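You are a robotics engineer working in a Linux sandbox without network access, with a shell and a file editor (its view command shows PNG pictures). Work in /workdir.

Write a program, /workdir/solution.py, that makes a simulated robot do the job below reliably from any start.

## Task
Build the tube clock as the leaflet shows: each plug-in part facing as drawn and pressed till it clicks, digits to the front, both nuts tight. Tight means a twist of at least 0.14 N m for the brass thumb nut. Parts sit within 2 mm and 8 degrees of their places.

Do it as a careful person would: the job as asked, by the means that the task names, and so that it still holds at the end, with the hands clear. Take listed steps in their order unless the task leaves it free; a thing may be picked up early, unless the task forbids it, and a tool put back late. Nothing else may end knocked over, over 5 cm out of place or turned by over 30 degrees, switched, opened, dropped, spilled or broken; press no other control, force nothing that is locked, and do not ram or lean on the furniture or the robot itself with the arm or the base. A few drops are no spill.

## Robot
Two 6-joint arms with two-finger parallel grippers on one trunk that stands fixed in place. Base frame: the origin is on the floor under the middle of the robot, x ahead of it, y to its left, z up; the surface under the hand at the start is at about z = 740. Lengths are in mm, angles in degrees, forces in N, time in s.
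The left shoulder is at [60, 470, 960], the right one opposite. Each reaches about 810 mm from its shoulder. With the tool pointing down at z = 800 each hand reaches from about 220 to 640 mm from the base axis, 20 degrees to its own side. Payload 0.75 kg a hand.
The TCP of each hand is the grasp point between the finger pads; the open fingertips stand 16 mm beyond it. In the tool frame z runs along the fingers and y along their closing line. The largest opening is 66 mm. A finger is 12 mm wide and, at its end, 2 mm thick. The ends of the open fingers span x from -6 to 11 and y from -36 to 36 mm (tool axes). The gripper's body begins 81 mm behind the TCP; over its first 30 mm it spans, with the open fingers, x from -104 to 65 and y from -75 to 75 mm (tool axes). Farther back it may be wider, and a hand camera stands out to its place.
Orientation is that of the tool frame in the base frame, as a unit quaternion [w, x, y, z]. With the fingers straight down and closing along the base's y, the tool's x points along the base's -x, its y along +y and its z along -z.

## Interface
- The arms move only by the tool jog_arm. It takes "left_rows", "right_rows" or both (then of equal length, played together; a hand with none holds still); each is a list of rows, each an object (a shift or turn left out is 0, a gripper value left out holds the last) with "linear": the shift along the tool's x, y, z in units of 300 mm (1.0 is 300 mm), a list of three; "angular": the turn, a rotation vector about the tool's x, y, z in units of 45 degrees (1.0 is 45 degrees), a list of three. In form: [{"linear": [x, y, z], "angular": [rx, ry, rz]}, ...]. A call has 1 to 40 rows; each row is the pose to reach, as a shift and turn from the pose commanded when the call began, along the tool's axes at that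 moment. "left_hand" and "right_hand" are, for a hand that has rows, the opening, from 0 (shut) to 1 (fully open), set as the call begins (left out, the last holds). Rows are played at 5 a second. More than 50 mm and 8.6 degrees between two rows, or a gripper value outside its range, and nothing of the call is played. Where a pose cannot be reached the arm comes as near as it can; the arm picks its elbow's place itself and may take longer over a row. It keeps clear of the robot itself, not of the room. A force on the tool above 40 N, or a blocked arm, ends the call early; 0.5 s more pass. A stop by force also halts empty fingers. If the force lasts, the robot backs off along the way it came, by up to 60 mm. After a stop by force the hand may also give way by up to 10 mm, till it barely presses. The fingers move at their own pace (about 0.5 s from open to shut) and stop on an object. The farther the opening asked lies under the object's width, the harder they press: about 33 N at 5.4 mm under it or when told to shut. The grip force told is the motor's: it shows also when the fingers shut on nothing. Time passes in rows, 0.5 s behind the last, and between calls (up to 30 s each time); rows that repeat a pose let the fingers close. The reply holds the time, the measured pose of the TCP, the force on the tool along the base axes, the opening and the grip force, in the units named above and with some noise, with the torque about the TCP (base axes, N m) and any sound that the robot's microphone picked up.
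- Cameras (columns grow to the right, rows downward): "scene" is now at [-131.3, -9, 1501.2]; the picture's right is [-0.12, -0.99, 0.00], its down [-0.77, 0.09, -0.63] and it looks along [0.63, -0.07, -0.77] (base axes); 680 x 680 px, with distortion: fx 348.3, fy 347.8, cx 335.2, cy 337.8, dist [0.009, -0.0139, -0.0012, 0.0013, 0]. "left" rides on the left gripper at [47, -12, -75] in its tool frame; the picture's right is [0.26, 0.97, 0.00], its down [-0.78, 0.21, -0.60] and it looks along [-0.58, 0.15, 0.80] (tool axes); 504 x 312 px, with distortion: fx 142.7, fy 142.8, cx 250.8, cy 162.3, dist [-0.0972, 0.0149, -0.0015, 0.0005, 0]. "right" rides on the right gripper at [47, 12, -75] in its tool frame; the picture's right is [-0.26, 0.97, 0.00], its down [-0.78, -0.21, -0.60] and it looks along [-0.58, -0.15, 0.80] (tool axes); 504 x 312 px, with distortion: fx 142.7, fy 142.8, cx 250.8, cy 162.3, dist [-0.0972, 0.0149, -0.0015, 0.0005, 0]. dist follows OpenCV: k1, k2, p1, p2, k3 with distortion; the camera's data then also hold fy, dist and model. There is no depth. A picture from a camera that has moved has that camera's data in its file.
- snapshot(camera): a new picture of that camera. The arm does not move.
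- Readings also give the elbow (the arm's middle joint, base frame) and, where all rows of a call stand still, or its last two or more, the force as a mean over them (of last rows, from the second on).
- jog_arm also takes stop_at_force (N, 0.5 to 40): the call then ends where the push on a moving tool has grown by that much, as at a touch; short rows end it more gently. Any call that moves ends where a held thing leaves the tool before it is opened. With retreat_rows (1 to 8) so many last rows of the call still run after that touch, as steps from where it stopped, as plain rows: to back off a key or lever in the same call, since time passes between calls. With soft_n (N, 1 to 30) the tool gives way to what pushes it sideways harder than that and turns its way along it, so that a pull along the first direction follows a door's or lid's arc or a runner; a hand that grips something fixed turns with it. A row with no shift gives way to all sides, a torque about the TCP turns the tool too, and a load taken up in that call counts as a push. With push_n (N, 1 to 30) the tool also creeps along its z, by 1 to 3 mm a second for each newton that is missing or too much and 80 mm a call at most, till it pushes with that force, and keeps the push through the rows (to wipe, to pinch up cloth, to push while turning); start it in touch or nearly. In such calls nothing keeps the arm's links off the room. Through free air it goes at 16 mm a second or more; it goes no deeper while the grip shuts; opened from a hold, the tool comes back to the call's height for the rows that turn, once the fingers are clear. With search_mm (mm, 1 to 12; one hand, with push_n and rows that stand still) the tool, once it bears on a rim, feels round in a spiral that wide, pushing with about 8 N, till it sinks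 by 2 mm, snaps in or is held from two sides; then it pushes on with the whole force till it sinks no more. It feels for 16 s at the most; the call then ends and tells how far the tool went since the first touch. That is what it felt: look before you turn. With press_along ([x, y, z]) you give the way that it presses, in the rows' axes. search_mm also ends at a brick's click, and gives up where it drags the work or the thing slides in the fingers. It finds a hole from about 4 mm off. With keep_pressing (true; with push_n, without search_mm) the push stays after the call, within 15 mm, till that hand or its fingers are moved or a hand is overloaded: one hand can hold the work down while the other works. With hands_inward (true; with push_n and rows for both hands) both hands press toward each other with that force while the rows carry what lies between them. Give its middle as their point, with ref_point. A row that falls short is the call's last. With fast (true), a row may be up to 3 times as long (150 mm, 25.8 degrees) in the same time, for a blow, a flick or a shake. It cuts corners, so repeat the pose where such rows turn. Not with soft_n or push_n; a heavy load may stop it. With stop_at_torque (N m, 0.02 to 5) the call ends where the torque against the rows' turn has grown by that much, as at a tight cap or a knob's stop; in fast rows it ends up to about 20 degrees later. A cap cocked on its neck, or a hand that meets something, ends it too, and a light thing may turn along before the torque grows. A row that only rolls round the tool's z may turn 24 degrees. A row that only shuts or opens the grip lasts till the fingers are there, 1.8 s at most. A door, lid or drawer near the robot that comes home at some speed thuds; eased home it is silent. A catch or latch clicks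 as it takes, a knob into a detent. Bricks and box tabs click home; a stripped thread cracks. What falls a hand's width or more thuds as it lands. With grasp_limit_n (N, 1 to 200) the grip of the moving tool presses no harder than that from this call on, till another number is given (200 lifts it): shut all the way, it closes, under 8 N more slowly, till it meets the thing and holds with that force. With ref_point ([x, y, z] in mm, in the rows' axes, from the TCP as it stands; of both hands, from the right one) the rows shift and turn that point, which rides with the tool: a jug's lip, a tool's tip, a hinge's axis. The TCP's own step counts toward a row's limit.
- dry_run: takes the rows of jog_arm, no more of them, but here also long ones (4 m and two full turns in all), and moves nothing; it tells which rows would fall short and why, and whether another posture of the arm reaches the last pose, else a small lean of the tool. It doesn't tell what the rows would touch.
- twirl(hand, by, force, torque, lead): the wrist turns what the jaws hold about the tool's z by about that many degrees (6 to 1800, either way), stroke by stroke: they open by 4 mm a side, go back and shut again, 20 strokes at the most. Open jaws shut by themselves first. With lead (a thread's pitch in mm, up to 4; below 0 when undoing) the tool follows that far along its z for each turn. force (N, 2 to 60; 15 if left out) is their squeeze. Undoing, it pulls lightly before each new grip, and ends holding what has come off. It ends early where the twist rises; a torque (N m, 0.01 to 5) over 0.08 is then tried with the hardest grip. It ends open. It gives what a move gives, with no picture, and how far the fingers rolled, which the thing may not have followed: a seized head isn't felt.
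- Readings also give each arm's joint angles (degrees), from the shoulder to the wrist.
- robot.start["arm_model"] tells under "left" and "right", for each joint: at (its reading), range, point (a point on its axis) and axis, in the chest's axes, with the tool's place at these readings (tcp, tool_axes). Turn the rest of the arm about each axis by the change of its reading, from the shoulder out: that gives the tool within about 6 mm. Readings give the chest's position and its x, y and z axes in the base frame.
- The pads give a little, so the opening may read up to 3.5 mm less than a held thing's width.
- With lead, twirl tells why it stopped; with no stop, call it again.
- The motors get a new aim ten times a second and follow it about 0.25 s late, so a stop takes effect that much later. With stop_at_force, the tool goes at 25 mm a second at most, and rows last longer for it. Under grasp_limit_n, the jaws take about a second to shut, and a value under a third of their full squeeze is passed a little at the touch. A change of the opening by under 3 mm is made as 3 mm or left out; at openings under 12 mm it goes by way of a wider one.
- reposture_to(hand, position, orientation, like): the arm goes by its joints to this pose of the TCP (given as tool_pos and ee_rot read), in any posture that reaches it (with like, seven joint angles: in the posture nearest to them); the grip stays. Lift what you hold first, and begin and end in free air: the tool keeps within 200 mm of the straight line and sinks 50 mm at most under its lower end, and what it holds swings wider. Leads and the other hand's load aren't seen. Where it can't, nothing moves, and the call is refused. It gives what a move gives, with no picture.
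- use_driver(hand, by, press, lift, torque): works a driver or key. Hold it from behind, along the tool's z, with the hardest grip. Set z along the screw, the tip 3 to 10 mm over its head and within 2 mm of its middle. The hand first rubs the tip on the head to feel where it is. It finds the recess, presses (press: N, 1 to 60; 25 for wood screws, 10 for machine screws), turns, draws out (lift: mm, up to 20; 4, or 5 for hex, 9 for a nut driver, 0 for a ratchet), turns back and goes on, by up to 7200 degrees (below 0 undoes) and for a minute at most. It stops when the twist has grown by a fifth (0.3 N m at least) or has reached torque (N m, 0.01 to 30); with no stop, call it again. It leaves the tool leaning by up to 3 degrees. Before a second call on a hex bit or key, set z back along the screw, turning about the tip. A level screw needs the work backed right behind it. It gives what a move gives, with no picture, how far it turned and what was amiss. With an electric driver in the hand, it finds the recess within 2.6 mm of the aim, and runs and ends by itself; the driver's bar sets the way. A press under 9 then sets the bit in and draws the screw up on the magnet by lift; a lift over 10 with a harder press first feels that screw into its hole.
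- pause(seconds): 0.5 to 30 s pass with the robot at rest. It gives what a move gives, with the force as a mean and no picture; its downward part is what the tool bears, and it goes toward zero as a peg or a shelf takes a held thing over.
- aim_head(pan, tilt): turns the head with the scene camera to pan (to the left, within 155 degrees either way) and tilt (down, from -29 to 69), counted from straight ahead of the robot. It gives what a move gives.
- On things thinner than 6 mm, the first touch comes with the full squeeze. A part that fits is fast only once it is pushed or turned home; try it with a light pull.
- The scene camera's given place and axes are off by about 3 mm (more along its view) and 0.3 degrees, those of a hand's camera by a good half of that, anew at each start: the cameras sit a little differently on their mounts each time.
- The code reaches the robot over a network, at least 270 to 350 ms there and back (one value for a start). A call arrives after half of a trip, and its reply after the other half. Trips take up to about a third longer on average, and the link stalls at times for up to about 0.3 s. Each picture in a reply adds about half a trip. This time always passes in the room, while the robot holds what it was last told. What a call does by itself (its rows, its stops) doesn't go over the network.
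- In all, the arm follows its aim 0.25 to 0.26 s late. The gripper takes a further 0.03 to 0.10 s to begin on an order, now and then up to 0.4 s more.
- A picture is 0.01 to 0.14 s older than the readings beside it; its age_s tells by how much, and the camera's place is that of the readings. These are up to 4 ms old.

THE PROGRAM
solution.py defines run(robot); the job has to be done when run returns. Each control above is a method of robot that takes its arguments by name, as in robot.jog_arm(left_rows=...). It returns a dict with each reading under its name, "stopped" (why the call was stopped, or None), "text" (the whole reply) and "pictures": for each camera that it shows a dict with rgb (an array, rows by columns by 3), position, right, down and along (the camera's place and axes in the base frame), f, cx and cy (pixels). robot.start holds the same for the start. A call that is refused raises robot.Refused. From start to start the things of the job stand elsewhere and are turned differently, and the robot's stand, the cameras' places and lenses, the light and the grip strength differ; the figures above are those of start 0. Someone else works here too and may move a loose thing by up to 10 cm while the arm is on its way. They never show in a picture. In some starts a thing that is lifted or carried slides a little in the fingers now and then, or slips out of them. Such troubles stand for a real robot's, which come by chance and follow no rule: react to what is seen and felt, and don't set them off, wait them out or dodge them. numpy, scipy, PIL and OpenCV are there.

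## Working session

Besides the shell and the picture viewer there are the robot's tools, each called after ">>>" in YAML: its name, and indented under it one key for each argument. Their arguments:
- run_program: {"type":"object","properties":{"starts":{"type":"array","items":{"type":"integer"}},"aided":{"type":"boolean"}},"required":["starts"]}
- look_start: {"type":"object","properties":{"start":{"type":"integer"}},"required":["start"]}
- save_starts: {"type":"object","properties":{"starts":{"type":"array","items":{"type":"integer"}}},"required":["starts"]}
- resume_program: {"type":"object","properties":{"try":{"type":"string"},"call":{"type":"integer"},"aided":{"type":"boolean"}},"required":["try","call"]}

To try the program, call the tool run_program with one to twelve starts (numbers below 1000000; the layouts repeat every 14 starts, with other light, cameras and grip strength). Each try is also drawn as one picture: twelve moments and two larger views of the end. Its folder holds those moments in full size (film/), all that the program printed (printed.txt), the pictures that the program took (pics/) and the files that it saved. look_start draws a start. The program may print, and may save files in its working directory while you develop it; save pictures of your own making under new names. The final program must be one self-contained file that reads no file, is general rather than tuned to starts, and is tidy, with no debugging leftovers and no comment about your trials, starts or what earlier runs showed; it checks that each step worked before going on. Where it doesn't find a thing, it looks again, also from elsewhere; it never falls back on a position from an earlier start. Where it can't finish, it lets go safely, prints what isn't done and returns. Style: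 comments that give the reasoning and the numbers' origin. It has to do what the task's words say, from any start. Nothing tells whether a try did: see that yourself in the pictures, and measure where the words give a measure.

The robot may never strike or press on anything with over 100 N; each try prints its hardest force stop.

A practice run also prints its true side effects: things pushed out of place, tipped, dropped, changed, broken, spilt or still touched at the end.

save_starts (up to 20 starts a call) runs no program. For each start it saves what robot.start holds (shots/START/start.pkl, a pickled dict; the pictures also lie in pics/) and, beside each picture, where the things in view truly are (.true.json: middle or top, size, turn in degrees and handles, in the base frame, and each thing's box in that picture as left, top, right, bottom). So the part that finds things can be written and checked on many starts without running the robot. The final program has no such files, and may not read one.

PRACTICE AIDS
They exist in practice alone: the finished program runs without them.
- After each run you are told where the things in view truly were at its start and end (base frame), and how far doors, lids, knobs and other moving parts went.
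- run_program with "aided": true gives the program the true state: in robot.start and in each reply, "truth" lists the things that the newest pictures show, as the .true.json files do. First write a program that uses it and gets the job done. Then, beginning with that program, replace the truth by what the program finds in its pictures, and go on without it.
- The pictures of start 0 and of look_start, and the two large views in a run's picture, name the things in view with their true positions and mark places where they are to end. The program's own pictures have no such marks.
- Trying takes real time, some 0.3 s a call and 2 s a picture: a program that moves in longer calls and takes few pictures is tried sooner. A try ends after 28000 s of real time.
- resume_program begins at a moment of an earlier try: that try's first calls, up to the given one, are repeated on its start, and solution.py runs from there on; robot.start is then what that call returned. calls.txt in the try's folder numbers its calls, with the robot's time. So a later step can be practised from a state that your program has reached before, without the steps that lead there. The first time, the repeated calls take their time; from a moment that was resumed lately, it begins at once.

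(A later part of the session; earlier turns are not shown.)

```bash
cd /workdir; cat src/70_bench.py src/75_plan.py src/80_job.py
```

```text
# ----------------------------------------------------------------------------
# What is known of the bench.
# ----------------------------------------------------------------------------

# The part of the table that the arms reach, as its middle and its half sizes.
BENCH, BENCH_SPAN = np.array([515.0, -50.0, TABLE]), np.array([275.0, 470.0])
# How far a thing that stands on the table may be from upright and from its height (mm and degrees).
ON_TABLE = (0.5, 0.1, 0.1)


class Trouble(Exception):
    """A step went wrong in a way that another try may mend."""


def upright(frame, height):
    return level(frame[0, 3], frame[1, 3], height, yaw_of(frame))


def apart(frame, other):
    return norm(frame[:2, 3] - other[:2, 3])


class Thing:
    """A part; frame is the pose of its foot, on the base once it is mounted and else in the room."""

    tight = False

    def __init__(self, kind, frame):
        self.kind, self.frame = kind, frame

    def cloud(self):
        size = self.kind.size
        return box_points((-size[0], -size[-2], 0), (size[0], size[-2], size[-1]), 15)


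class Bench:
    def __init__(self, link):
        self.link, self.lens = link, Lens(link.robot.start["pictures"]["scene"])
        self.lens.blur, self.amiss = 0.6, np.zeros(3)
        self.base = self.rack = self.rest = None
        self.loose, self.mounted, self.decoys, self.clutter = [], [], [], []

    def wanted(self, name):
        """The places on the base that still lack this kind of part."""
        return [level(*place) for place in dict(STEPS)[name]
                if not any(thing.kind.name == name and apart(thing.frame, pose(place)) < 5 for thing in self.mounted)]

    def clock(self):
        """The model of the base with what is on it."""
        return BASE + [solid.moved(*thing.frame[:3, 3]) for thing in self.mounted for solid in thing.kind.solids]

    def boxes(self, but=None):
        """All that the hands must keep clear of."""
        boxes = [(thing.frame, thing.kind.size) for thing in self.loose if thing is not but]
        if but is None or but.kind.name != "base":
            boxes += [(self.base, KINDS["base"].size)] + [(self.base @ level(x, RING_Y, 0), (12, RING_TOP)) for x in RINGS]
            boxes += [(self.base @ level(side * STUD_X, STUD_Y, 0), (2.5, STUD)) for side in (1, -1)]
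            boxes += [(self.base @ thing.frame, thing.kind.size) for thing in self.mounted if thing is not but]
        if self.rest is not None and (but is None or but.kind.name != "plate"):
            boxes.append((self.rest, (85, 30, 12)))
        return boxes + ([] if self.rack is None else [(self.rack, KINDS["rack"].size)])

    def picture(self):
        picture = self.link.call("snapshot", camera="scene")["pictures"]["scene"]
        return Shot(picture["rgb"], self.lens, shifted(camera_pose(picture), self.amiss))

    def find_large(self, shot, kind, solids, sketch=None):
        """The pose at which a large thing fits a picture best, if it fits well."""
        best = 0.3, None
        for score, frame in search(shot, kind, BENCH, BENCH_SPAN, 3, sketch):
            match = fit(shot, solids, frame, (20, 20, *ON_TABLE, 10), (2, 1, 0), judged=0)
            if score * match.score > best[0] and match.shown > 0.5:
                best = score * match.score, upright(match.frame, frame[2, 3])
        return best[1]

    def find_base(self, shot):
        """Looks where the base stood before it looks everywhere."""
        if self.base is not None:
            match = fit(shot, self.clock(), upright(self.base, TABLE), (10, 10, *ON_TABLE, 5), (2, 1, 0), judged=0)
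            if match.score > 0.55:
                return upright(match.frame, TABLE)
        return self.find_large(shot, KINDS["base"], self.clock(), self.clock() if self.mounted else None)

    def survey(self, shot):
        """Takes stock of all things in a picture of the bench.  What it does not show is kept as known."""
        base = self.find_base(shot)
        if base is None:
            raise Trouble("the base is not in sight")
        self.base = base
        shot = shot.without(shot.cover(self.clock(), base, 1))
        if self.rack is None:
            self.rack = self.find_large(shot, KINDS["rack"], FULL_RACK)
            if self.rack is not None:
                self.loose += [Thing(KINDS["tube"], self.rack @ level(x, y, 5)) for x, y in HOLES]
        tubes = [thing for thing in self.loose if thing.kind.name == "tube"]
        self.loose = list(tubes)
        if self.rack is not None:
            shot = shot.without(shot.cover(FULL_RACK, self.rack, 1))
        if self.wanted("plate"):
            plate = self.find_large(shot, KINDS["plate"], RESTING_PLATE)
            if plate is not None:
                self.loose.append(Thing(KINDS["plate"], plate))
                self.rest = upright(plate, TABLE)
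                shot = shot.without(shot.cover(PLATE, plate, 1))
        self.clutter = specks(shot, BENCH, BENCH_SPAN)
        self.loose += self.small_parts(shot, BENCH, BENCH_SPAN)

    def small_parts(self, shot, middle, span):
        """Hands the specks out to the kinds of part still wanted, the best fits first."""
        kinds = [KINDS[name] for name, _ in STEPS[:-1] if name != "plate" and self.wanted(name)]
        offers = [(score, kind, frame) for kind in kinds for score, frame in search(shot, kind, middle, span, 6)]
        found = []
        for score, kind, frame in sorted(offers, key=lambda offer: -offer[0]):
            if (score > 0.55 and sum(thing.kind is kind for thing in found) < len(self.wanted(kind.name))
                    and all(apart(frame, thing.frame) > 14 for thing in found)
                    and all(thing.kind is not kind or apart(frame, thing.frame) > 14 for thing in self.decoys)):
                found.append(Thing(kind, frame))
        return found


# ----------------------------------------------------------------------------
# Choosing a grip: one that an arm can reach and has room for, both where the
# thing lies and where it is to go.
# ----------------------------------------------------------------------------

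# The outline of a finger's pad, from 35 mm up round the tip and back.
PAD = np.vstack([np.linspace(a, b, 40) for a, b in (((-14.6, 0, -18), (-2, 0, 17)), ((-2, 0, 17), (10, 0, 17)),
                                                    ((10, 0, 17), (17, 0, -18)))])
# Leaning to the camera's side, the hand clears the table up to 45 degrees; the other way its long side dips early.
LEANS = (0, 5, 10, 15, 20, 25, 30, 35, 40, 45, -5, -10, -15, -20)
ALL_ROUND = np.arange(0, 360, 15)
# How high above a part's foot the fingertips end.  A socket's rim stands 4 mm above a seated foot; the chip is too
# low to be held above that, and is pressed home from on top.
TIP_HEIGHTS = {"chip": 3.0, "red module": 5.5, "blue module": 5.0, "buzzer": 5.5, "sleeve": 8.0, "nut": 2.5, "tube": 45.0}


class Grip:
    """The tool's pose in a thing's frame, with its lowest point at low and the pads centred on point below top."""

    def __init__(self, point, axes, low, top, width, gape, cost):
        pad = PAD @ axes.T
        lift = low - pad[:, 2].min()
        touching = pad[pad[:, 2] + lift < top]
        self.tool = pose((*(point - (touching.min(0) + touching.max(0))[:2] / 2), lift), axes)
        self.width, self.opening, self.cost = width, min(width + gape, WIDEST), cost


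def grips(kind, rough=False):
    """The ways to hold a thing; rough ones only serve to bring it nearer."""
    if kind.name == "base":
        # The base is wider than the hand opens.  The notch between its two middle rings is near its centre.
        return [Grip((0, RING_Y), pointing(heading, lean), BOARD + 4, RING_TOP, 19, 15, 0.5 * abs(lean))
                for heading in (0, 180) for lean in LEANS if abs(lean) <= 20]
    if kind.name == "plate":
        # The fingers go into two holes and take the web between them; a finger fits a hole up to 34 degrees of lean.
        return [Grip((x, RING_Y), pointing(heading, lean) @ turn(X * roll), -4.5, 3, width, 18,
                     0.05 * abs(x) + 0.15 * abs(lean) + 0.5 * abs(roll))
                for x, width in ((0, 5), (30.5, 14), (-30.5, 14)) for heading in (90, 270)
                for lean in (0, 8, 15, 20, 25, 30, 34, -8, -15) for roll in (0, 6, -6, 12, -12)]
    low, top = TIP_HEIGHTS[kind.name], min(kind.size[-1], 62)
    if len(kind.size) == 2:
        sides = [(heading, kind.size[0], 0) for heading in ALL_ROUND]
    elif rough:
        # A light part turns square to the pads when they meet it a little askew.
        sides = [(90 * k + askew, kind.size[1 - k % 2], askew) for k in range(4) for askew in (0, 8, -8, 15, -15)]
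    else:
        sides = [(0, kind.size[1], 0), (180, kind.size[1], 0)]
    steepest = 45 if rough else 15 if kind.name in PLUGS else 25
    return [Grip((0, 0), pointing(heading, lean), min(low, 2.5) if rough and low < 10 else low, top, 2 * half, 14,
                 0.15 * abs(lean) + 0.1 * max(-lean, 0) + 0.3 * abs(askew) + 0.5 * max(lean - 40, 0))
            for heading, half, askew in sides for lean in LEANS if lean <= steepest]


def reach_cost(arm, tool, lift=0.0):
    """Counts against a pose near the end of a joint's range, where the arm is stretched and least exact."""
    joints = arm.solve(tool)
    if joints is None or (lift and arm.leeway(shifted(tool, Z * lift)) < 0):
        return np.inf
    leeway = np.minimum(joints - LOWEST, HIGHEST - joints).min()
    return np.inf if leeway < 0 else 0.3 * max(14 - leeway, 0) + 0.01 * abs(joints[5])


def room_cost(tool, opening, boxes, least=1.5):
    """Counts against a pose with little room round the hand."""
    cloud = carry(tool, hand_points(opening))
    body = cloud[-len(BODY_POINTS):]
    room = min(room_around(cloud, boxes), room_around(body, boxes) - 5, body[:, 2].min() - TABLE - 5)
    # The leaflets stand along the far edge of the mats, 690 mm out, and lean back by some 20 degrees.
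    beyond = (body[:, 0] - 690 - 0.35 * (body[:, 2] - TABLE)).max()
    return np.inf if room < least else 1.5 * max(6 - room, 0) + 0.2 * max(beyond + 15, 0)


def plan(arms, thing, goals, boxes, rough=False, lift=25.0):
    """The best (arm, grip, goal) to take a thing to one of the goals, each (cost, pose); None if there is none."""
    offers = []
    for arm in arms:
        starts = [(grip.cost + reach_cost(arm, thing.frame @ grip.tool, 15), grip) for grip in grips(thing.kind, rough)]
        for cost, grip in sorted(starts, key=lambda start: start[0]):
            if cost < np.inf:
                offers.append((cost, arm, grip))
    best = np.inf, None
    for cost, arm, grip in sorted(offers, key=lambda offer: offer[0]):
        if cost > best[0]:
            break
        start = thing.frame @ grip.tool
        cost += room_cost(start, grip.opening, boxes)
        if cost > best[0] or cost == np.inf:
            continue
        spin = arm.solve(start)[5]
        ends = [(extra + reach_cost(arm, goal @ grip.tool, lift), goal) for extra, goal in goals if cost + extra < best[0]]
        for more, goal in sorted(ends, key=lambda end: end[0]):
            if cost + more >= best[0]:
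                break
            more += 0.01 * abs(arm.solve(goal @ grip.tool)[5] - spin) + room_cost(goal @ grip.tool, grip.width + 7, boxes, 0.5)
            if cost + more < best[0]:
                best = cost + more, (arm, grip, goal)
    return best[1]


# ----------------------------------------------------------------------------
# Handling: looking closely, taking, carrying and letting go.
# ----------------------------------------------------------------------------

# Where the base is built on: across the robot, digits toward it, near enough for both arms to reach all of it.
WORK_PLACE = (300.0, -20.0, -90.0)
# Views for calibration as (distance, spin, lean, toward); between them they work every joint.
VIEWS = [(230, 0, 0, 0), (190, 60, 0, 0), (180, 100, 25, 100), (170, 0, 30, 0), (180, -100, 25, -100),
         (170, -40, 25, 70), (170, 40, 25, -70)]


class Handling:
    def __init__(self, robot):
        self.link = Link(robot)
        self.arms = [Arm(self.link, side) for side in ("left", "right")]
        self.bench = Bench(self.link)
        self.anchors = []

    def other(self, arm):
        return self.arms[arm is self.arms[0]]

    def ready(self):
        return [arm for arm in self.arms if len(arm.views) >= 4]

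    def go(self, arm, target):
        """Moves a hand and its load through free air."""
        if not self.other(arm).parked and self.other(arm).held is None:
            self.park(self.other(arm))
        self.fly(arm, target)

    def fly(self, arm, target):
        thing = arm.held
        load = None if thing is None else carry(arm.hold, thing.cloud())
        reply = travel(arm, target, [] if self.bench.base is None else self.bench.boxes(thing), load)
        self.check_hold(arm)
        if reply["stopped"]:
            raise Trouble(f"the {arm.side} arm was stopped: {reply['stopped']}")

    def park(self, arm):
        """Puts a hand beside the bench, out of the other's way and out of the head camera's view."""
        if not arm.parked:
            self.fly(arm, pose((300, np.sign(arm.shoulder[1]) * 430, 960), pointing(0)))
            arm.parked = True

    def survey(self):
        for arm in self.arms:
            self.park(arm)
        self.bench.survey(self.bench.picture())

    def learn_arm(self, arm, views):
        """Looks at the base from several sides, to learn how far the arm's readings are off."""
        bench = self.bench
        arm.grip(WIDEST)
        for distance, spin, lean, toward in views:
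            for farther in range(0, 121, 20):
                tool = view_pose(arm, carry(bench.base, 15 * Z), distance + farther, spin, lean, toward)
                # Before calibration the hand may be 20 mm from where it is read.
                if tool is not None and room_around(carry(tool, hand_points(WIDEST)), bench.boxes()) > 35:
                    break
            else:
                continue
            self.go(arm, tool)
            shot = arm.look()
            match = fit(shot, BASE, slide(shot, BASE, bench.base, 30, 1.5)[1], (10, 10, 10, 5, 5, 5), (3, 1.5, 0.7, 0), rounds=5)
            if match.score < 0.75:
                continue
            if not arm.views:
                find_blur(shot, BASE, match.frame)
            arm.views.append((arm.joints.copy(), inv(shot.camera) @ match.frame, match.sure, len(self.anchors) - 1))
            arm.mount = find_mount(arm.lens, arm.brightest, arm.told_mount)
            places = calibrate(self.arms, self.anchors)
            bench.base = level(*places[-1, :2], TABLE, places[-1, 2])

    def anchor(self):
        """Notes where the head camera sees the base, as a start for calibration."""
        self.survey()
        self.anchors.append((*self.bench.base[:2, 3], yaw_of(self.bench.base)))

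    def see_base(self, arm, shot):
        """Measures the base in a hand's picture."""
        bench, model = self.bench, self.bench.clock()
        if arm.held is not None:
            shot = shot.without(shot.cover(arm.held.kind.solids, arm.tool @ arm.hold))
        other = self.other(arm)
        if other.held is not None:
            shot = shot.without(grow(finger_mask(shot.lens, inv(other.tool) @ shot.camera, other.opening), 2))
        known = upright(bench.base, TABLE)
        match = fit(shot, model, bench.base, (4, 4, 1.5, 0.3, 0.3, 2), (1.5, 0.7, 0), known)
        if match.score < 0.7:
            known = slide(shot, model, known, 40, 1.5)[1]
            match = max(match, fit(shot, model, known, (10, 10, 1.5, 0.3, 0.3, 8), (3, 1.5, 0.7, 0)), key=score_of)
        if match.score < 0.55 or match.shown < 0.1:
            raise Trouble("the base is not where it was")
        bench.base = match.frame

    def see_loose(self, arm, thing, span):
        """Measures a thing that lies within span of where it was last seen."""
        kind, shot, height = thing.kind, arm.look(), thing.frame[2, 3]
        starts = [thing.frame]
        if kind.name == "base":
            self.see_base(arm, shot)
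            thing.frame = upright(self.bench.base, TABLE)
            return
        if kind.name == "tube":
            shot = self.only_tube(shot, thing)
        elif kind.large:
            starts.append(slide(shot, kind.sketch, thing.frame, span, 1.5)[1])
        else:
            reach = span * shot.lens.focus[0] / norm(thing.frame[:3, 3] - shot.camera[:3, 3])
            turns = kind.turns if span > 10 else [0]
            starts = [max((spot(shot, kind.solids, thing.frame @ level(0, 0, 0, yaw), reach) for yaw in turns),
                          key=lambda entry: entry[0])[1]]
        solids = TUBE if kind.name == "tube" else kind.solids
        doubt = (4, 4, *ON_TABLE, 0.01 if kind.round or kind.name == "tube" else 8)
        match = max((fit(shot, solids, start, doubt, (2, 1, 0)) for start in starts), key=score_of)
        if match.score < 0.65 or match.shown < 0.3:
            raise Trouble(f"the {kind.name} is not where it was")
        thing.frame = upright(match.frame, height)

    def only_tube(self, shot, tube):
        """Hides the other tubes from a picture, as far as they do not stand behind this one."""
        def distance(thing):
            return apart(thing.frame, shot.camera)

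        own = shot.cover([Solid((0, 0, 7), 11, 55, "glass")], tube.frame, 0)
        for thing in self.bench.loose:
            if thing.kind is tube.kind and thing is not tube:
                cover = shot.cover([Solid((0, 0, 9.5), 11, 66, "glass")], thing.frame, 1)
                shot = shot.without(cover if distance(thing) < distance(tube) else cover & ~own)
        return shot

    def see_held(self, arm, shot):
        """Measures how the held thing sits in the fingers.  The pads fix it across them; along them it may slide."""
        kind = arm.held.kind
        doubt = (3, 3, 1.5, 2, 3, 2) if kind.large else (1.5, 0.5, 1, 0.5, 1.5, 0.5)
        match = fit(Shot(shot.image, shot.lens, arm.mount, shot.hidden), kind.solids, arm.hold, doubt, (2, 1, 0), arm.taken)
        if match.score > 0.6:
            arm.hold = match.frame
        return match.score

    def check_hold(self, arm):
        """The pads give by up to 3.5 mm; an opening under that tells of empty fingers."""
        if arm.held is not None and arm.opening < max(arm.width - 5, 1.8):
            name, arm.held = arm.held.kind.name, None
            raise Trouble(f"the {name} is no longer in the hand")

    def take(self, thing, goals, rough=False):
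        """Takes a thing with a grip that serves for one of the goals.  Gives the arm and that goal, or None."""
        for _ in range(3):
            choice = plan(self.ready(), thing, goals, self.bench.boxes(thing), rough)
            if choice is None:
                return None
            arm, grip, goal = choice
            planned = thing.frame
            arm.grip(grip.opening)
            self.go(arm, thing.frame @ grip.tool @ pose(-50 * Z))
            self.see_loose(arm, thing, 30)
            near = thing.frame @ grip.tool
            if abs(gap(thing.frame, planned)[5]) < 12 and arm.leeway(near) > 0 and room_cost(
                    near, grip.opening, self.bench.boxes(thing), 0) < np.inf:
                break
        else:
            raise Trouble(f"no steady view of the {thing.kind.name}")
        # The last look is taken with the fingertips just above the thing.
        above = 6 + thing.kind.size[-1] - carry(grip.tool, 17 * Z)[2]
        arm.move(thing.frame @ grip.tool @ pose(-above / -grip.tool[2, 2] * Z), pace=10)
        self.see_loose(arm, thing, 8)
        arm.settle(thing.frame @ grip.tool @ pose(-above / -grip.tool[2, 2] * Z), 1.2, 2)
        arm.move(thing.frame @ grip.tool, pace=4, free=False)
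        arm.settle(thing.frame @ grip.tool, 0.8, 2)
        arm.grip(0)
        arm.held, arm.width, arm.hold = thing, grip.width, inv(arm.tool) @ thing.frame
        # The pads have drawn the thing to their middle.
        arm.hold[1, 3] = inv(grip.tool)[1, 3]
        arm.taken = arm.hold
        if thing in self.bench.loose:
            self.bench.loose.remove(thing)
        self.check_hold(arm)
        arm.move(raised(arm, arm.tool, 15), pace=5, free=False)
        arm.move(raised(arm, arm.tool, 15), pace=8)
        self.check_hold(arm)
        return arm, goal

    def let_go(self, arm, gape=8):
        arm.ease()
        arm.grip(arm.opening + gape)
        arm.held = None
        arm.move(arm.tool @ pose(-14 * Z), pace=4, free=False)
        arm.move(arm.tool @ pose(-36 * Z), pace=12)

    def set_down(self, arm, goal):
        """Lowers the held thing on to a level place, 2 mm farther than it should go, and lets go."""
        thing = arm.held
        self.go(arm, shifted(goal @ inv(arm.hold), 18 * Z))
        arm.settle(shifted(goal @ inv(arm.hold), 14 * Z), 1.0, 2)
        self.check_hold(arm)
        arm.move(shifted(goal @ inv(arm.hold), -2 * Z), pace=3, free=False)
        thing.frame = upright(arm.tool @ arm.hold, goal[2, 3])
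        self.let_go(arm, 14)
        if thing.kind.name == "base":
            self.bench.base = thing.frame
        else:
            self.bench.loose.append(thing)

    def free_places(self, thing, avoid):
        """Goals on the open table, with room for the fingers round them and within easy reach."""
        bench = self.bench
        boxes = bench.boxes(thing) + [(avoid, (130, 55, 20))] + [(pose(place), (12, 10)) for place in bench.clutter]
        places = [np.array([x, y, TABLE]) for x in range(290, 521, 25) for y in range(-375, 376, 25)]
        places = [place for place in places if room_around(place[None] + 5 * Z, boxes) > 38
                  and min(norm((place - arm.shoulder)[:2]) for arm in self.ready()) < 540]
        places.sort(key=lambda place: norm(place - thing.frame[:3, 3]))
        return [(0.01 * norm(place - thing.frame[:3, 3]), level(*place, yaw)) for place in places[:6] for yaw in ALL_ROUND[::2]]

    def spare_places(self, thing, avoid):
        if thing.kind.name != "tube":
            return self.free_places(thing, avoid)
        holes = [self.bench.rack @ level(x, y, 5) for x, y in HOLES]
        return [(0.02 * min(apart(hole, pose(arm.shoulder)) for arm in self.arms), hole @ level(0, 0, 0, yaw))
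                for hole in holes for yaw in ALL_ROUND if all(apart(hole, other.frame) > 15 for other in self.bench.loose)]

    def put_away(self, arm):
        """Sets the held part down where it can be taken up afresh."""
        boxes = self.bench.boxes(arm.held)
        goals = [(cost + reach_cost(arm, goal @ inv(arm.hold), 25) + room_cost(goal @ inv(arm.hold), arm.opening + 14, boxes), goal)
                 for cost, goal in self.spare_places(arm.held, self.bench.base)]
        self.set_down(arm, min(goals, key=lambda goal: goal[0])[1])

    def shift(self, thing, avoid):
        """Takes a part to a free place where it is easy to get at."""
        taken = self.take(thing, self.spare_places(thing, avoid), rough=True)
        if taken is None:
            raise Trouble(f"the {thing.kind.name} is out of reach")
        self.set_down(*taken)
```

```bash
cd /workdir; cat src/85_steps.py src/90_run.py
```

```text
# ----------------------------------------------------------------------------
# The job.
# ----------------------------------------------------------------------------


class Job(Handling):
    def prepare(self):
        """Calibrates the arms and brings the base to where both can work on it."""
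        bench = self.bench
        self.anchor()
        first = min(self.arms, key=lambda arm: apart(bench.base, pose(arm.shoulder)))
        self.learn_arm(first, VIEWS)
        bench.amiss[:2] += bench.base[:2, 3] - self.anchors[-1][:2]
        self.survey()
        self.place_base()
        self.anchor()
        self.learn_arm(first, VIEWS[3:6])
        self.learn_arm(self.other(first), VIEWS)
        bench.amiss[:2] += bench.base[:2, 3] - self.anchors[-1][:2]
        self.survey()

    def place_base(self):
        bench = self.bench

        def in_the_way(place):
            return [thing for thing in bench.loose
                    if room_around(carry(thing.frame, thing.cloud()), [(place, (110, 35, 50))]) < 18]

        def cost(place):
            off = gap(place, level(*WORK_PLACE[:2], TABLE, WORK_PLACE[2]))
            return 0.2 * abs(off[0]) + 0.15 * abs(off[1]) + 0.2 * abs(off[5]) + 12 * len(in_the_way(place))

        x, y, yaw = WORK_PLACE
        place = min((level(x + dx, y + dy, TABLE, yaw + turned) for dx in range(0, 61, 15) for dy in range(-40, 61, 20)
                     for turned in (0, -10, 10)), key=cost)
        for thing in in_the_way(place):
            self.shift(thing, place)
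        taken = self.take(Thing(KINDS["base"], upright(bench.base, TABLE)), [(0, place)])
        if taken is None:
            raise Trouble("the base is out of reach")
        self.see_held(taken[0], taken[0].look())
        self.set_down(*taken)

    def fetch(self, name):
        """Takes up a part of this kind.  Gives the arm and the part's pose on the base."""
        bench = self.bench
        things = [thing for thing in bench.loose if thing.kind.name == name]
        if not things:
            raise Trouble(f"no {name} is in sight")
        # The near row of tubes goes first, as it hides the far one.
        thing = min(things, key=lambda thing: thing.frame[0, 3])
        for _ in range(3):
            if name == "tube":
                self.face_tube(thing)
            base = upright(bench.base, TABLE)
            taken = self.take(thing, [(self.seat_cost(name, seat), base @ seat @ level(0, 0, 0, yaw))
                                      for seat in bench.wanted(name) for yaw in (ALL_ROUND if thing.kind.round else [0])])
            if taken is not None:
                return taken[0], inv(base) @ taken[1]
            self.shift(thing, base)
        raise Trouble(f"no grip for the {name}")

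    def seat_cost(self, name, seat):
        """A tube's seat beside another tube suits few grips, so it is filled as soon as one does."""
        beside = any(thing.kind.name == "tube" and apart(thing.frame, seat) < 30 for thing in self.bench.mounted)
        return 4.0 if name == "tube" and not beside else 0.0

    def face_tube(self, tube):
        """Measures which way a tube faces, from its stripe and its digit.  Views from the front tell it best."""
        bench, shots = self.bench, []
        arm = min(self.arms, key=lambda arm: apart(tube.frame, pose(arm.shoulder)))
        arm.grip(WIDEST)
        for aside in (0, 18, -18):
            heading = yaw_of(tube.frame) + 90 + aside if shots else 0
            for turned, distance in ((turned, distance) for turned in (0, -15, 15, -30, 30) for distance in range(130, 200, 8)):
                axes = pointing(heading + turned, 30)
                sight = np.array([-0.3, -np.sign(arm.mount[1, 3]) * 0.08, 0.95]) * distance
                tool = pose(carry(tube.frame, 25 * Z) - axes @ (sight + arm.mount[:3, 3]), axes)
                if arm.leeway(tool) > 2 and room_around(carry(tool, hand_points(WIDEST)), bench.boxes()) > 10:
                    break
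            else:
                continue
            self.go(arm, tool)
            shot = arm.look()
            self.see_rack(shot)
            shot = self.only_tube(shot, tube)
            if not shots:
                tube.frame = max((fit(shot, TUBE, tube.frame @ level(0, 0, 0, yaw), (1, 1, *ON_TABLE, 8), (0.5,), rounds=2, judged=0.5)
                                  for yaw in range(0, 360, 15)), key=score_of).frame
            match = fit(shot, TUBE, tube.frame, (1, 1, *ON_TABLE, 15), (1, 0, 0))
            if match.score < 0.5:
                raise Trouble("a tube is not where it was")
            shots.append((yaw_of(match.frame), 1 / np.linalg.inv(match.sure)[5, 5]))
            yaws, weights = np.array(shots).T
            tube.frame = level(*match.frame[:2, 3], tube.frame[2, 3], yaws[0] + np.average(wrap(yaws - yaws[0]), weights=weights))
        if not shots:
            raise Trouble("no view of a tube")

    def see_rack(self, shot):
        """Measures the rack in a hand's picture; its tubes go with it."""
        bench = self.bench
        tubes = [thing for thing in bench.loose if thing.kind.name == "tube"]
        model = RACK + [solid.moved(*(inv(bench.rack) @ tube.frame)[:3, 3]) for tube in tubes for solid in TUBE_SKETCH]
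        match = fit(shot, model, slide(shot, model, bench.rack, 10, 1.5)[1], (6, 6, 2, 0.4, 0.4, 3), (2, 1, 0))
        if match.score < 0.5:
            raise Trouble("the rack is not where it was")
        rack = upright(match.frame, match.frame[2, 3])
        for tube in tubes:
            tube.frame = rack @ inv(bench.rack) @ tube.frame
        bench.rack = rack

    def relative(self, arm, seat):
        """How far the held part is from its seat, along the base's axes."""
        return gap(inv(self.bench.base) @ arm.tool @ arm.hold, seat)

    def over_seat(self, arm, seat, height):
        """The tool's pose that has the held part's foot at that height over its seat."""
        return self.bench.base @ pose((*seat[:2, 3], height), seat) @ inv(arm.hold)

    def see_both(self, arm):
        shot = arm.look()
        self.see_held(arm, shot)
        self.see_base(arm, shot)

    def line_up(self, arm, seat, height):
        """Brings the held part 3 mm above a height over its seat, seeing it and the base in the same pictures."""
        if norm(self.relative(arm, seat)[:2]) > 10:
            self.go(arm, self.over_seat(arm, seat, height + 25))
        else:
            arm.ease()
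            arm.move(shifted(arm.tool, Z * (height + 10 - seat[2, 3] - self.relative(arm, seat)[2])), pace=4, free=False)
        for above in (8, 3):
            self.check_hold(arm)
            self.see_both(arm)
            arm.move(self.over_seat(arm, seat, height + above), pace=6)
        arm.settle(self.over_seat(arm, seat, height + 3), 0.5, 4)
        self.check_hold(arm)

    def push_home(self, arm, at, forces):
        """Presses harder and harder till the click."""
        for force in forces:
            if "snap" in self.link.heard:
                break
            arm.press(-Z * force, at)
        return "snap" in self.link.heard

    def plug_in(self, arm, seat):
        """Sets a module or a tube into its socket and presses it till it clicks."""
        kind = arm.held.kind
        self.link.heard = ""
        for attempt in range(4):
            if kind.name in PLUGS:
                self.enter(arm, seat, RIM, attempt % 2)
            elif not self.enter(arm, seat, PLATE_SEAT + 3, attempt % 2, RIM - 1):
                continue
            if not self.push_home(arm, (3, 0, 13), (8, 15)):
                # On a rim, a harder push would only tip the part in the fingers.
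                arm.ease()
                self.see_both(arm)
                if kind.name in PLUGS:
                    self.stands_between(arm, SEATED + 1, RIM)
                    if norm(self.relative(arm, seat)[:2]) > 1.5:
                        continue
                    if carry(inv(self.bench.base) @ arm.tool, PAD)[:, 2].min() < RIM + 1:
                        self.let_go(arm)
                        return self.press_on_top(arm, kind, seat)
                if not self.push_home(arm, (3, 0, 13), (20, 26)):
                    continue
            return self.let_go(arm)
        raise Trouble(f"the {kind.name} does not click home")

    def enter(self, arm, seat, mouth, feeling, rest=None):
        """Takes the held part into an opening at that height, and on down to rest.  Tells whether it went in.

        An order to go on down slides a part that stands on the rim outward by 0.4 of the way, so the first
        step is short.
        """
        self.line_up(arm, seat, mouth)
        arm.move(self.over_seat(arm, seat, mouth - (2.5 if rest is None else 4)), pace=2, free=False)
        if feeling:
            self.feel_round(arm)
        if rest is None:
            return True
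        for _ in range(3):
            if self.highest_hole(arm, seat) < mouth - 3:
                arm.move(self.over_seat(arm, seat, rest), pace=4, free=False)
                if self.highest_hole(arm, seat) < rest + 3:
                    return True
            self.feel_round(arm)
        return False

    def feel_round(self, arm):
        """Lets the arm's own spiral search find the opening."""
        arm.play([arm.order] * 3, push_n=4, search_mm=3.5, press_along=(arm.tool[:3, :3].T @ -Z).tolist())
        self.check_hold(arm)
        arm.ease()

    def stands_between(self, arm, low, high):
        """Mends the held part's pose from a touch.  What a picture gets wrong lies along its line of sight."""
        seen = inv(self.bench.base) @ arm.tool
        height, sight = (seen @ arm.hold)[2, 3], arm.hold[:3, 3] - arm.mount[:3, 3]
        arm.hold = arm.taken = shifted(arm.hold, sight * (np.clip(height, low, high) - height) / (seen[2, :3] @ sight))

    def press_on_top(self, arm, kind, seat):
        """Presses on a module that the fingers could not follow into its socket."""
        arm.grip(0)
        self.see_base(arm, arm.look())
        axes = (inv(self.bench.base) @ arm.tool)[:3, :3]
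        tool = self.bench.base @ seat @ Grip((0, 0), axes, kind.size[-1], kind.size[-1] + 3, 0, 0, 0).tool
        arm.move(shifted(tool, 8 * Z), pace=10)
        arm.settle(shifted(tool, 6 * Z), 0.8, 3)
        arm.move(shifted(tool, -2 * Z), pace=3, free=False)
        clicked = self.push_home(arm, (4, 0, 17), (8, 15, 21, 28))
        arm.ease()
        arm.move(arm.tool @ pose(-40 * Z), pace=8, free=False)
        if not clicked:
            raise Trouble(f"the {kind.name} does not click home")

    def slip_on(self, arm, seat):
        """Lets a sleeve, the plate or a nut down over the studs."""
        kind = arm.held.kind
        for _ in range(3):
            if self.enter(arm, seat, STUD, False, (NUT_LOOSE if kind.name == "nut" else seat[2, 3]) - 1):
                return self.let_go(arm, 16)
        raise Trouble(f"the {kind.name} does not go over its stud")

    def highest_hole(self, arm, seat):
        """How high the held part's foot is; the plate's is taken at the stud that holds it up most."""
        self.check_hold(arm)
        self.see_both(arm)
        holes = [(side * STUD_X, STUD_Y, 0) for side in (1, -1)] if arm.held.kind.large else [(0, 0, 0)]
        return carry(inv(self.bench.base) @ arm.tool @ arm.hold, holes)[:, 2].max()

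    def see_mounted(self, arm, kind, seat):
        """Measures a part on the base.  Gives the fit's score and the part's pose there."""
        shot = arm.look()
        self.see_base(arm, shot.without(shot.cover(kind.solids, self.bench.base @ seat)))
        shot = Shot(shot.image, shot.lens, inv(self.bench.base) @ shot.camera, shot.hidden)
        match = fit(shot, kind.solids, seat, (2, 2, 2, 1, 1, 0.01 if kind.round else 4), (1.5, 0.7, 0))
        return match.score, match.frame

    def mount(self, name):
        arm, seat = self.fetch(name)
        thing = arm.held
        if name in PLUGS or name == "tube":
            self.plug_in(arm, seat)
        else:
            self.slip_on(arm, seat)
        thing.frame = pose((*seat[:2, 3], NUT_LOOSE if name == "nut" else seat[2, 3]))
        self.see_mounted(arm, thing.kind, thing.frame)
        self.bench.mounted.append(thing)
        print(f"{name}: in place")
        if name == "nut":
            self.run_down(thing)

    def over_nut(self, nut):
        """The arm on a nut's side, and a function that gives its tool's pose round the nut at a spin of the wrist."""
        place = carry(self.bench.base, nut.frame[:3, 3])
        arm = min(self.arms, key=lambda arm: norm(place - arm.shoulder))

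        def tool(spin):
            at = carry(self.bench.base, nut.frame[:3, 3])
            return pose(at) @ Grip((0, 0), pointing(arm.outward(at) - spin), 2.0, 13, 0, 0, 0).tool
        return arm, tool

    def grip_nut(self, nut, spin):
        arm, tool = self.over_nut(nut)
        if norm(gap(arm.tool, tool(spin))[:3]) > 20:
            arm.grip(34)
            self.go(arm, shifted(tool(spin), 22 * Z))
        else:
            arm.move(shifted(tool(spin), 4 * Z))
        self.see_base(arm, arm.look())
        arm.move(tool(spin), pace=4, free=False)
        arm.settle(tool(spin), 0.8, 2)
        arm.grip(0)
        if abs(arm.opening - 19.5) > 2.5:
            raise Trouble("the nut is not between the fingers")
        return arm

    def twist(self, arm, by, step, **options):
        """Turns the gripped nut clockwise about its own axis, which lies 3 mm off the wrist's."""
        start, axis = arm.tool, pose((3, 0, 0))
        path = [arm.solve(shifted(start @ axis @ pose(axes=turn(Z * angle)) @ inv(axis), -Z * 0.75 * angle / 360))
                for angle in np.arange(step, by + 0.1, step)]
        return arm.follow(path, free=False, **options)

    def run_down(self, nut):
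        """Turns a nut down by strokes of the wrist till it meets the plate."""
        for _ in range(12):
            arm = self.grip_nut(nut, -150)
            reply = self.twist(arm, 300, 7.5, stop_at_torque=0.06)
            arm.ease()
            arm.grip(34)
            nut.frame[2, 3] = max(nut.frame[2, 3] - 0.62, NUT_SEAT)
            if reply["stopped"]:
                break
        else:
            raise Trouble("the nut does not come down")
        arm.move(arm.tool @ pose(-40 * Z), pace=8)

    def tighten(self, nut, far_nut):
        """Tightens a nut while the other hand holds the base by the other one; the base alone turns at 0.16 N m."""
        bench = self.bench
        helper = self.over_nut(far_nut)[0]
        heading = heading_of((bench.base @ nut.frame - bench.base @ far_nut.frame)[:3, 3])
        grip = Grip((0, 0), pointing(heading, 35), 2.5, 13, 21, 14, 0)
        helper.grip(grip.opening)
        self.go(helper, pose((bench.base @ far_nut.frame)[:3, 3]) @ grip.tool @ pose(-25 * Z))
        self.see_base(helper, helper.look())
        tool = pose((bench.base @ far_nut.frame)[:3, 3]) @ grip.tool
        helper.move(tool, pace=4, free=False)
        helper.settle(tool, 0.8, 2)
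        helper.grip(0)
        helper.held, helper.width = far_nut, 21
        arm = self.over_nut(nut)[0]
        # The hand's short side, the camera's, faces the other hand as far as the wrist's range allows.
        arm = self.grip_nut(nut, np.clip(wrap(arm.outward((bench.base @ nut.frame)[:3, 3]) - heading) - 40, -165, 85))
        twists = []
        while len(twists) < 16 and sum(twists[-2:]) < 2 * 0.25:
            arm.play([arm.order + 5 * np.eye(6)[5]] * 4)
            twists.append(arm.torque[2])
        self.let_go(arm, 14)
        self.let_go(helper, 14)
        reached = np.convolve(twists, (0.5, 0.5)).max()
        if reached < 0.19:
            raise Trouble("the nut slips in the fingers")
        nut.tight = True
        print(f"nut: tight at {reached:.2f} N m")

    def build(self):
        if len(self.ready()) < 2:
            self.prepare()
        for name, _ in STEPS:
            while self.bench.wanted(name):
                self.mount(name)
            if name == "nut":
                nuts = [thing for thing in self.bench.mounted if thing.kind.name == "nut"]
                for nut, far_nut in (nuts, nuts[::-1]):
                    if not nut.tight:
                        self.tighten(nut, far_nut)
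        self.survey()


def recover(job):
    """Gets the hands empty and clear, and takes stock anew."""
    for arm in job.arms:
        thing = arm.held
        if thing in job.bench.mounted:
            job.let_go(arm, 14)
        elif thing is not None:
            arm.ease()
            arm.move(raised(arm, arm.tool, 40), pace=6, free=False)
            job.put_away(arm)
        else:
            arm.ease()
            arm.grip(max(arm.opening, 30))
            arm.move(raised(arm, arm.tool, 40), pace=6, free=False)
    job.survey()


def finish(job):
    for attempt in range(8):
        try:
            if attempt:
                recover(job)
            job.build()
            return print("The clock is built.")
        except Trouble as trouble:
            print(f"Trying again: {trouble}.")
    print("The clock is not finished.")
```

```bash
cd /workdir; cat dev/g.py dev/x.py dev/common.py dev/show.py; ls runs | tail -20; df -h . | tail -1
```

```text
# ---- dev harness
import pickle, os, sys, types, atexit, traceback, glob, copyreg
np.set_printoptions(suppress=True,precision=1,linewidth=200)
_out=open('out.txt','w'); _T0=time.process_time()
def _f(x):
    if isinstance(x,(float,np.floating)): return round(float(x),2)
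    if isinstance(x,np.ndarray): return '['+' '.join(f'{v:.1f}' for v in x.ravel())+']'
    return x
def say(*a): print(*map(_f,a),file=_out,flush=True)
GRIPF={}; SHOTS=[]; MOVES=[]; TRUTH={}; NCALL=[0]; JOB=[None]
NAMES={'base':'clock base','plate':'gold cover plate','rack':'tube rack','chip':'controller chip','red module':'red power module','blue module':'blue timer module','buzzer':'round buzzer','sleeve':'black sleeve','nut':'brass thumb nut','tube':'digit tube'}
_call=Link.call
def _logged(self,name,**kw):
    r=_call(self,name,**kw); NCALL[0]+=1
    if r.get('truth'): TRUTH['last']=r['truth']['things'] if isinstance(r['truth'],dict) else r['truth']
    GRIPF.update({s:r[s+'_grip_force'] for s in ('left','right') if s+'_grip_force' in r})
    if r.get('heard'): say('   HEARD',r['heard'],NCALL[0])
    extra=[l for l in r['text'].split('\n') if l.split(':')[0] not in r and 'joints allow' not in l and l.strip()]
    if name!='snapshot' and (extra or r['stopped'] or 'push_n' in kw): say('   call',NCALL[0],str(r['stopped'])[:90],str(extra)[:200] if extra else '',*[r[k] for k in r if 'since the first' in k])
    if name=='snapshot' and kw['camera']=='scene': SHOTS.append(dict(tag='scene',side='scene',picture={k:v for k,v in r['pictures']['scene'].items() if k!='rgb'},call=NCALL[0],truth=TRUTH.get('last')))
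    return r
Link.call=_logged
_look=Arm.look
def _look2(self):
    s=_look(self)
    SHOTS.append(dict(tag=sys._getframe(1).f_code.co_name,side=self.side,camera=s.camera,joints=self.joints.copy(),opening=self.opening,mount=self.mount.copy(),blur=self.lens.blur,call=NCALL[0],truth=TRUTH.get('last'),held=self.held and (self.held.kind.name,self.hold.copy()),base=JOB[0].bench.base))
    return s
Arm.look=_look2
_learn=Arm.learn
def _learn2(self,short,way,travel):
    MOVES.append((self.side,NCALL[0],self.joints.copy(),short.copy(),way.copy(),travel,self.sag.copy(),self.slack.copy(),self.opening,self.held and self.held.kind.name)); _learn(self,short,way,travel)
Arm.learn=_learn2
LAST={}
_fit=fit
def fit(*a,**k):
    m=_fit(*a,**k); LAST['m']=m; return m
def vs(name,F):
    c=[t for t in TRUTH.get('last') or [] if t['name']==NAMES[name]]
    if not c: return ''
    h=KINDS[name].size[-1] if name!='base' else 49; mid=carry(F,(0,0,h/2)); t=min(c,key=lambda t:norm(mid-t['centre']))
    d=mid-t['centre']; d[2]=mid[2]-sum(t['foot_top_z'])/2
    return f"err {_f(d)}"+('' if KINDS[name].round else f" {wrap(yaw_of(F)-t['yaw'],180 if name=='rack' else 360):.1f}")+(f" tilt {t['tilt']}" if t.get('tilt') else '')
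def hook(cls,name,after=None,before=None):
    f=getattr(cls,name)
    def g(*a,**k):
        c=before(*a,**k) if before else None
        r=f(*a,**k)
        if after: after(r,c,*a,**k)
        return r
    setattr(cls,name,g)
def n_(): return f"#{len(SHOTS)-1}"
hook(Handling,'see_base',lambda r,c,j,arm,shot: VERB and say('   base',n_(),LAST['m'].score,LAST['m'].shown,'moved',gap(j.bench.base,c)[[0,1,2,5]],vs('base',j.bench.base)),lambda j,arm,shot:j.bench.base)
hook(Handling,'see_loose',lambda r,c,j,arm,t,s: say('   loose',n_(),t.kind.name,LAST['m'].score,LAST['m'].shown,'moved',gap(t.frame,c)[[0,1,5]],vs(t.kind.name,t.frame)),lambda j,arm,t,s:t.frame)
hook(Handling,'see_held',lambda r,c,j,arm,shot: say('   held',n_(),r,'moved',gap(arm.hold,c),vs(arm.held.kind.name,arm.tool@arm.hold)),lambda j,arm,shot:arm.hold)
hook(Handling,'learn_arm',lambda r,c,j,arm,v: say('learn',arm.side,len(arm.views),'blur',arm.lens.blur,'mount',arm.mount[:3,3],'off',arm.offsets,'stand',arm.stand,vs('base',j.bench.base)))
hook(Handling,'survey',lambda r,c,j: say('survey',n_(),'base',vs('base',j.bench.base),'|'.join(t.kind.name[:4]+' '+(vs(t.kind.name,t.frame) or _f(t.frame[:2,3])) for t in j.bench.loose if t.kind.name!='tube'),'rack',j.bench.rack is not None and vs('rack',j.bench.rack)))
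hook(Handling,'take',lambda r,c,j,t,*a,**k: r and say('  took',t.kind.name,'open',r[0].opening,'grip',GRIPF[r[0].side],'hold',r[0].hold[:3,3],'call',NCALL[0]))
hook(Job,'line_up',lambda r,c,j,arm,seat,h: say('  lined',j.relative(arm,seat)+Z.tolist().__add__([0,0,0])*np.array(seat[2,3]-h)))
hook(Job,'feel_round',lambda r,c,j,arm: say('  felt, F',arm.force))
hook(Job,'highest_hole',lambda r,c,j,arm,seat: say('  hole',r,j.relative(arm,seat),vs(arm.held.kind.name,arm.tool@arm.hold)))
hook(Job,'face_tube',lambda r,c,j,t: say('  face',n_(),LAST['m'].score,vs('tube',t.frame)))
hook(Job,'see_mounted',lambda r,c,j,arm,k,seat: say('  mounted',n_(),k.name,r[0],gap(r[1],seat),'true',vs(k.name,j.bench.base@seat)))
hook(Arm,'press',lambda r,c,arm,F,*a,**k: say('   press',-F[2],'F',arm.force,'moved',gap(arm.tool,c)[:3],arm.held and 'z %.1f'%((inv(JOB[0].bench.base)@arm.tool@arm.hold)[2,3])),lambda arm,*a,**k:arm.tool)
_play=Arm.play
def _play2(self,*a,**k):
    r=_play(self,*a,**k)
    if sys._getframe(1).f_code.co_name=='tighten': say('   T',self.torque[2],'spin',self.joints[5],'lag',self.order[5]-self.joints[5],'F',self.force,'other T',JOB[0].other(self).torque[2],JOB[0].other(self).force)
    return r
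Arm.play=_play2
hook(Job,'twist',lambda r,c,j,arm,*a,**k: say('  twist',arm.joints[5],'open',arm.opening,'T',arm.torque[2],[(t['foot_top_z'][0],t['yaw']) for t in TRUTH.get('last') or [] if 'nut' in t['name']]))
hook(Job,'see_rack',lambda r,c,j,shot: say('   rack',n_(),LAST['m'].score,LAST['m'].shown,vs('rack',j.bench.rack),'z',j.bench.rack[2,3]-740))
_recover=recover
def recover(job):
    say('== recover call',NCALL[0],'last shot',n_(),'last score',LAST['m'].score); say(*[l.strip()[19:] for l in EXC[-1].split('\n') if 'File' in l and not l.endswith('in g')][-5:]); save(job); _recover(job)
EXC=['']
def _ti(self,*a): Exception.__init__(self,*a); EXC.append(''.join(traceback.format_stack()[:-1]))
Trouble.__init__=_ti
hook(Job,'prepare',None,lambda j:save(j))
_plan=plan
def plan(arms,thing,*a,**k):
    r=_plan(arms,thing,*a,**k)
    say('  plan',thing.kind.name,thing.frame[:2,3],yaw_of(thing.frame),*(['none'] if r is None else [r[0].side,'lean %.0f roll %.0f'%tuple(-np.degrees(np.arcsin(r[1].tool[2,:2]))),'w',r[1].width,'to',r[2][:2,3],'leeway',r[0].leeway(thing.frame@r[1].tool),r[0].leeway(r[2]@r[1].tool)])); return r
_print=print
def print(*a,**k):
    _print(*a,**k)
    if 'file' not in k: _print('>>',*a,'call',NCALL[0],'cpu',round(time.process_time()-_T0),file=_out,flush=True)
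VERB=True
def dump(): pickle.dump(SHOTS,open('log.pkl','wb')); pickle.dump(MOVES,open('moves.pkl','wb'))
class _P(pickle.Pickler):
    def persistent_id(self,o):
        if isinstance(o,Kind): return ('kind',o.name)
        if isinstance(o,Lens): return ('lens',[k for k,v in self.lenses.items() if v is o][0],o.blur)
        if o is self.robot: return ('robot',)
def save(job):
    dump()
    with open(f'state{NCALL[0]}.pkl','wb') as f:
        p=_P(f); p.robot=job.link.robot; p.lenses={a.side:a.lens for a in job.arms}|{'scene':job.bench.lens}; p.dump(job)
    if not os.path.exists('lenses.pkl'): pickle.dump({k:dict(rgb=np.zeros((v.height,v.width),bool),f=v.focus[0],fy=v.focus[1],cx=v.middle[0],cy=v.middle[1],dist=v.dist) for k,v in p.lenses.items()},open('lenses.pkl','wb'))
def restore(robot,run,call):
    d=glob.glob(f'/workdir/runs/{run}*/state{call}.pkl')[0]; L=pickle.load(open(os.path.dirname(d)+'/lenses.pkl','rb'))
    class U(pickle.Unpickler):
        def persistent_load(self,i):
            if i[0]=='kind': return KINDS[i[1]]
            if i[0]=='robot': return robot
            l=Lens(L[i[1]]); l.blur=i[2]; return l
    NCALL[0]=call; return U(open(d,'rb')).load()
hook(Job,'mount',None,lambda j,name:(say('==',name,'call',NCALL[0]),save(j)))
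hook(Job,'tighten',None,lambda j,*a:(say('== tighten call',NCALL[0]),save(j)))
hook(Job,'place_base',None,lambda j,*a:(say('== place_base call',NCALL[0]),save(j)))
_m=types.ModuleType('sol'); sys.modules['sol']=_m
for _k,_v in list(globals().items()):
    if isinstance(_v,type) and _v.__module__==__name__: _v.__module__='sol'; setattr(_m,_k,_v)
def run(robot):
    job=JOB[0]=restore(robot,*RESUME) if RESUME else Job(robot)
    try: main(job)
    except Exception: say(*[l for l in traceback.format_exc().split('\n') if 'File' in l and not l.endswith('in g')][-5:],traceback.format_exc().split('\n')[-2]); _print('FAILED')
    finally: dump()
RESUME=None
def main(job): finish(job)
RESUME=('030',549); VERB=True
def main(job):
    [t for t in job.bench.mounted if t.kind.name=='nut'][0].tight=True
    job.build()
import sys; sys.path.insert(0,'/workdir/dev')
from view import *
import glob,json,os
from scipy.spatial.transform import Rotation
for _f in sorted(glob.glob('/workdir/src/[0-9]*.py')): exec(compile(open(_f).read(),_f,'exec'))
np.set_printoptions(suppress=True,precision=2,linewidth=200)
def q2R(q): return Rotation.from_quat([q[1],q[2],q[3],q[0]]).as_matrix()
def campose(p):
    u,_,v=np.linalg.svd(np.stack([p['right'],p['down'],p['along']],1)); return pose(p['position'],u@v)
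def start(i): return pickle.load(open(f'/workdir/shots/{i}/start.pkl','rb'))
_S3=start(3); LENS={s:Lens(_S3['pictures'][s]) for s in ('left','right')}
def shot_of(d,lens=None):
    lens=lens or LENS[d['side']]
    return Shot(d['rgb'],lens,d['camera'],finger_mask(lens,d['mount'],d['opening']))
def crop(sh,p,r,size=240):
    c=sh.pixels(np.array(p,float)); k=size/(2*r*143/norm(np.array(p)-sh.camera[:3,3]))
    return cv2.warpAffine(sh.image,np.array([[k,0,size/2-k*c[0]],[0,k,size/2-k*c[1]]]),(size,size),flags=cv2.INTER_CUBIC)

def lenses(run):
    d=glob.glob(f'/workdir/runs/{run}*')[0]; L=pickle.load(open(d+'/lenses.pkl','rb')); out={}
    for k,v in L.items():
        if 'rgb' in v: out[k]=Lens(v)
        else: out[k]=Lens.__new__(Lens); out[k].__dict__.update(v)
    return out
def shots(run):
    S=load(run); L=lenses(run)
    for d in S:
        if d['side']!='scene':
            L[d['side']].blur=d['blur']; d['lens']=L[d['side']]
    return S
def shot_of(d,lens=None):
    lens=lens or d.get('lens') or LENS[d['side']]
    return Shot(d['rgb'],lens,d['camera'],finger_mask(lens,d['mount'],d['opening']))

def state(run,call):
    d=glob.glob(f'/workdir/runs/{run}*')[0]; L=lenses(run); G=globals()
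    class U(pickle.Unpickler):
        def find_class(self,m,n): return G[n] if m=='sol' else super().find_class(m,n)
        def persistent_load(self,i):
            if i[0]=='kind': return KINDS[i[1]]
            if i[0]=='robot': return None
            L[i[1]].blur=i[2]; return L[i[1]]
    return U(open(f'{d}/state{call}.pkl','rb')).load()
def states(run): return sorted(int(f.split('state')[-1][:-4]) for f in glob.glob(f'/workdir/runs/{run}*/state*.pkl'))
NAMES={'base':'clock base','plate':'gold cover plate','rack':'tube rack','chip':'controller chip','red module':'red power module','blue module':'blue timer module','buzzer':'round buzzer','sleeve':'black sleeve','nut':'brass thumb nut','tube':'digit tube'}
def true(d,name): return [t for t in d['truth'] or [] if t['name']==NAMES[name]]
def trio(m,k=3): return [up(m.image,k),up(m.drawn,k),up(128+3*m.error,k)]
from common import *
# usage: show.py run cols scale idx...   (crop round the fingertips; scale<=1.5 shows whole pictures)
S=load(sys.argv[1]); cols=int(sys.argv[2]); k=float(sys.argv[3]); idx=[int(i) for i in sys.argv[4:]] or [i for i in range(len(S)) if S[i]['side']!='scene']
ims=[]
for i in idx:
    d=S[i]
    if d['side']=='scene' or k<=1.5: ims.append(up(d['rgb'],k)); continue
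    c=LENS[d['side']].pixels(carry(inv(d['mount']),np.array([4.,0,18])))
    w,h=170,130; x0,y0=int(c[0]-w/2),int(c[1]-h*.55)
    ims.append(up(d['rgb'][y0:y0+h,x0:x0+w],k))
sheet(ims,cols,'/workdir/v/a.png',[f"{i} {S[i]['tag']}" for i in idx])
018_start3
019_start3
020_start3
021_start3
022_start3
023_start3
024_start3
025_start3
026_start0
027_start0
028_start0
029_start0
030_start0
031_start0
032_start1
032_start2
032_start3
032_start4
032_start5
032_start6
/dev/vda        252G  3.0G   79G   4% /
```

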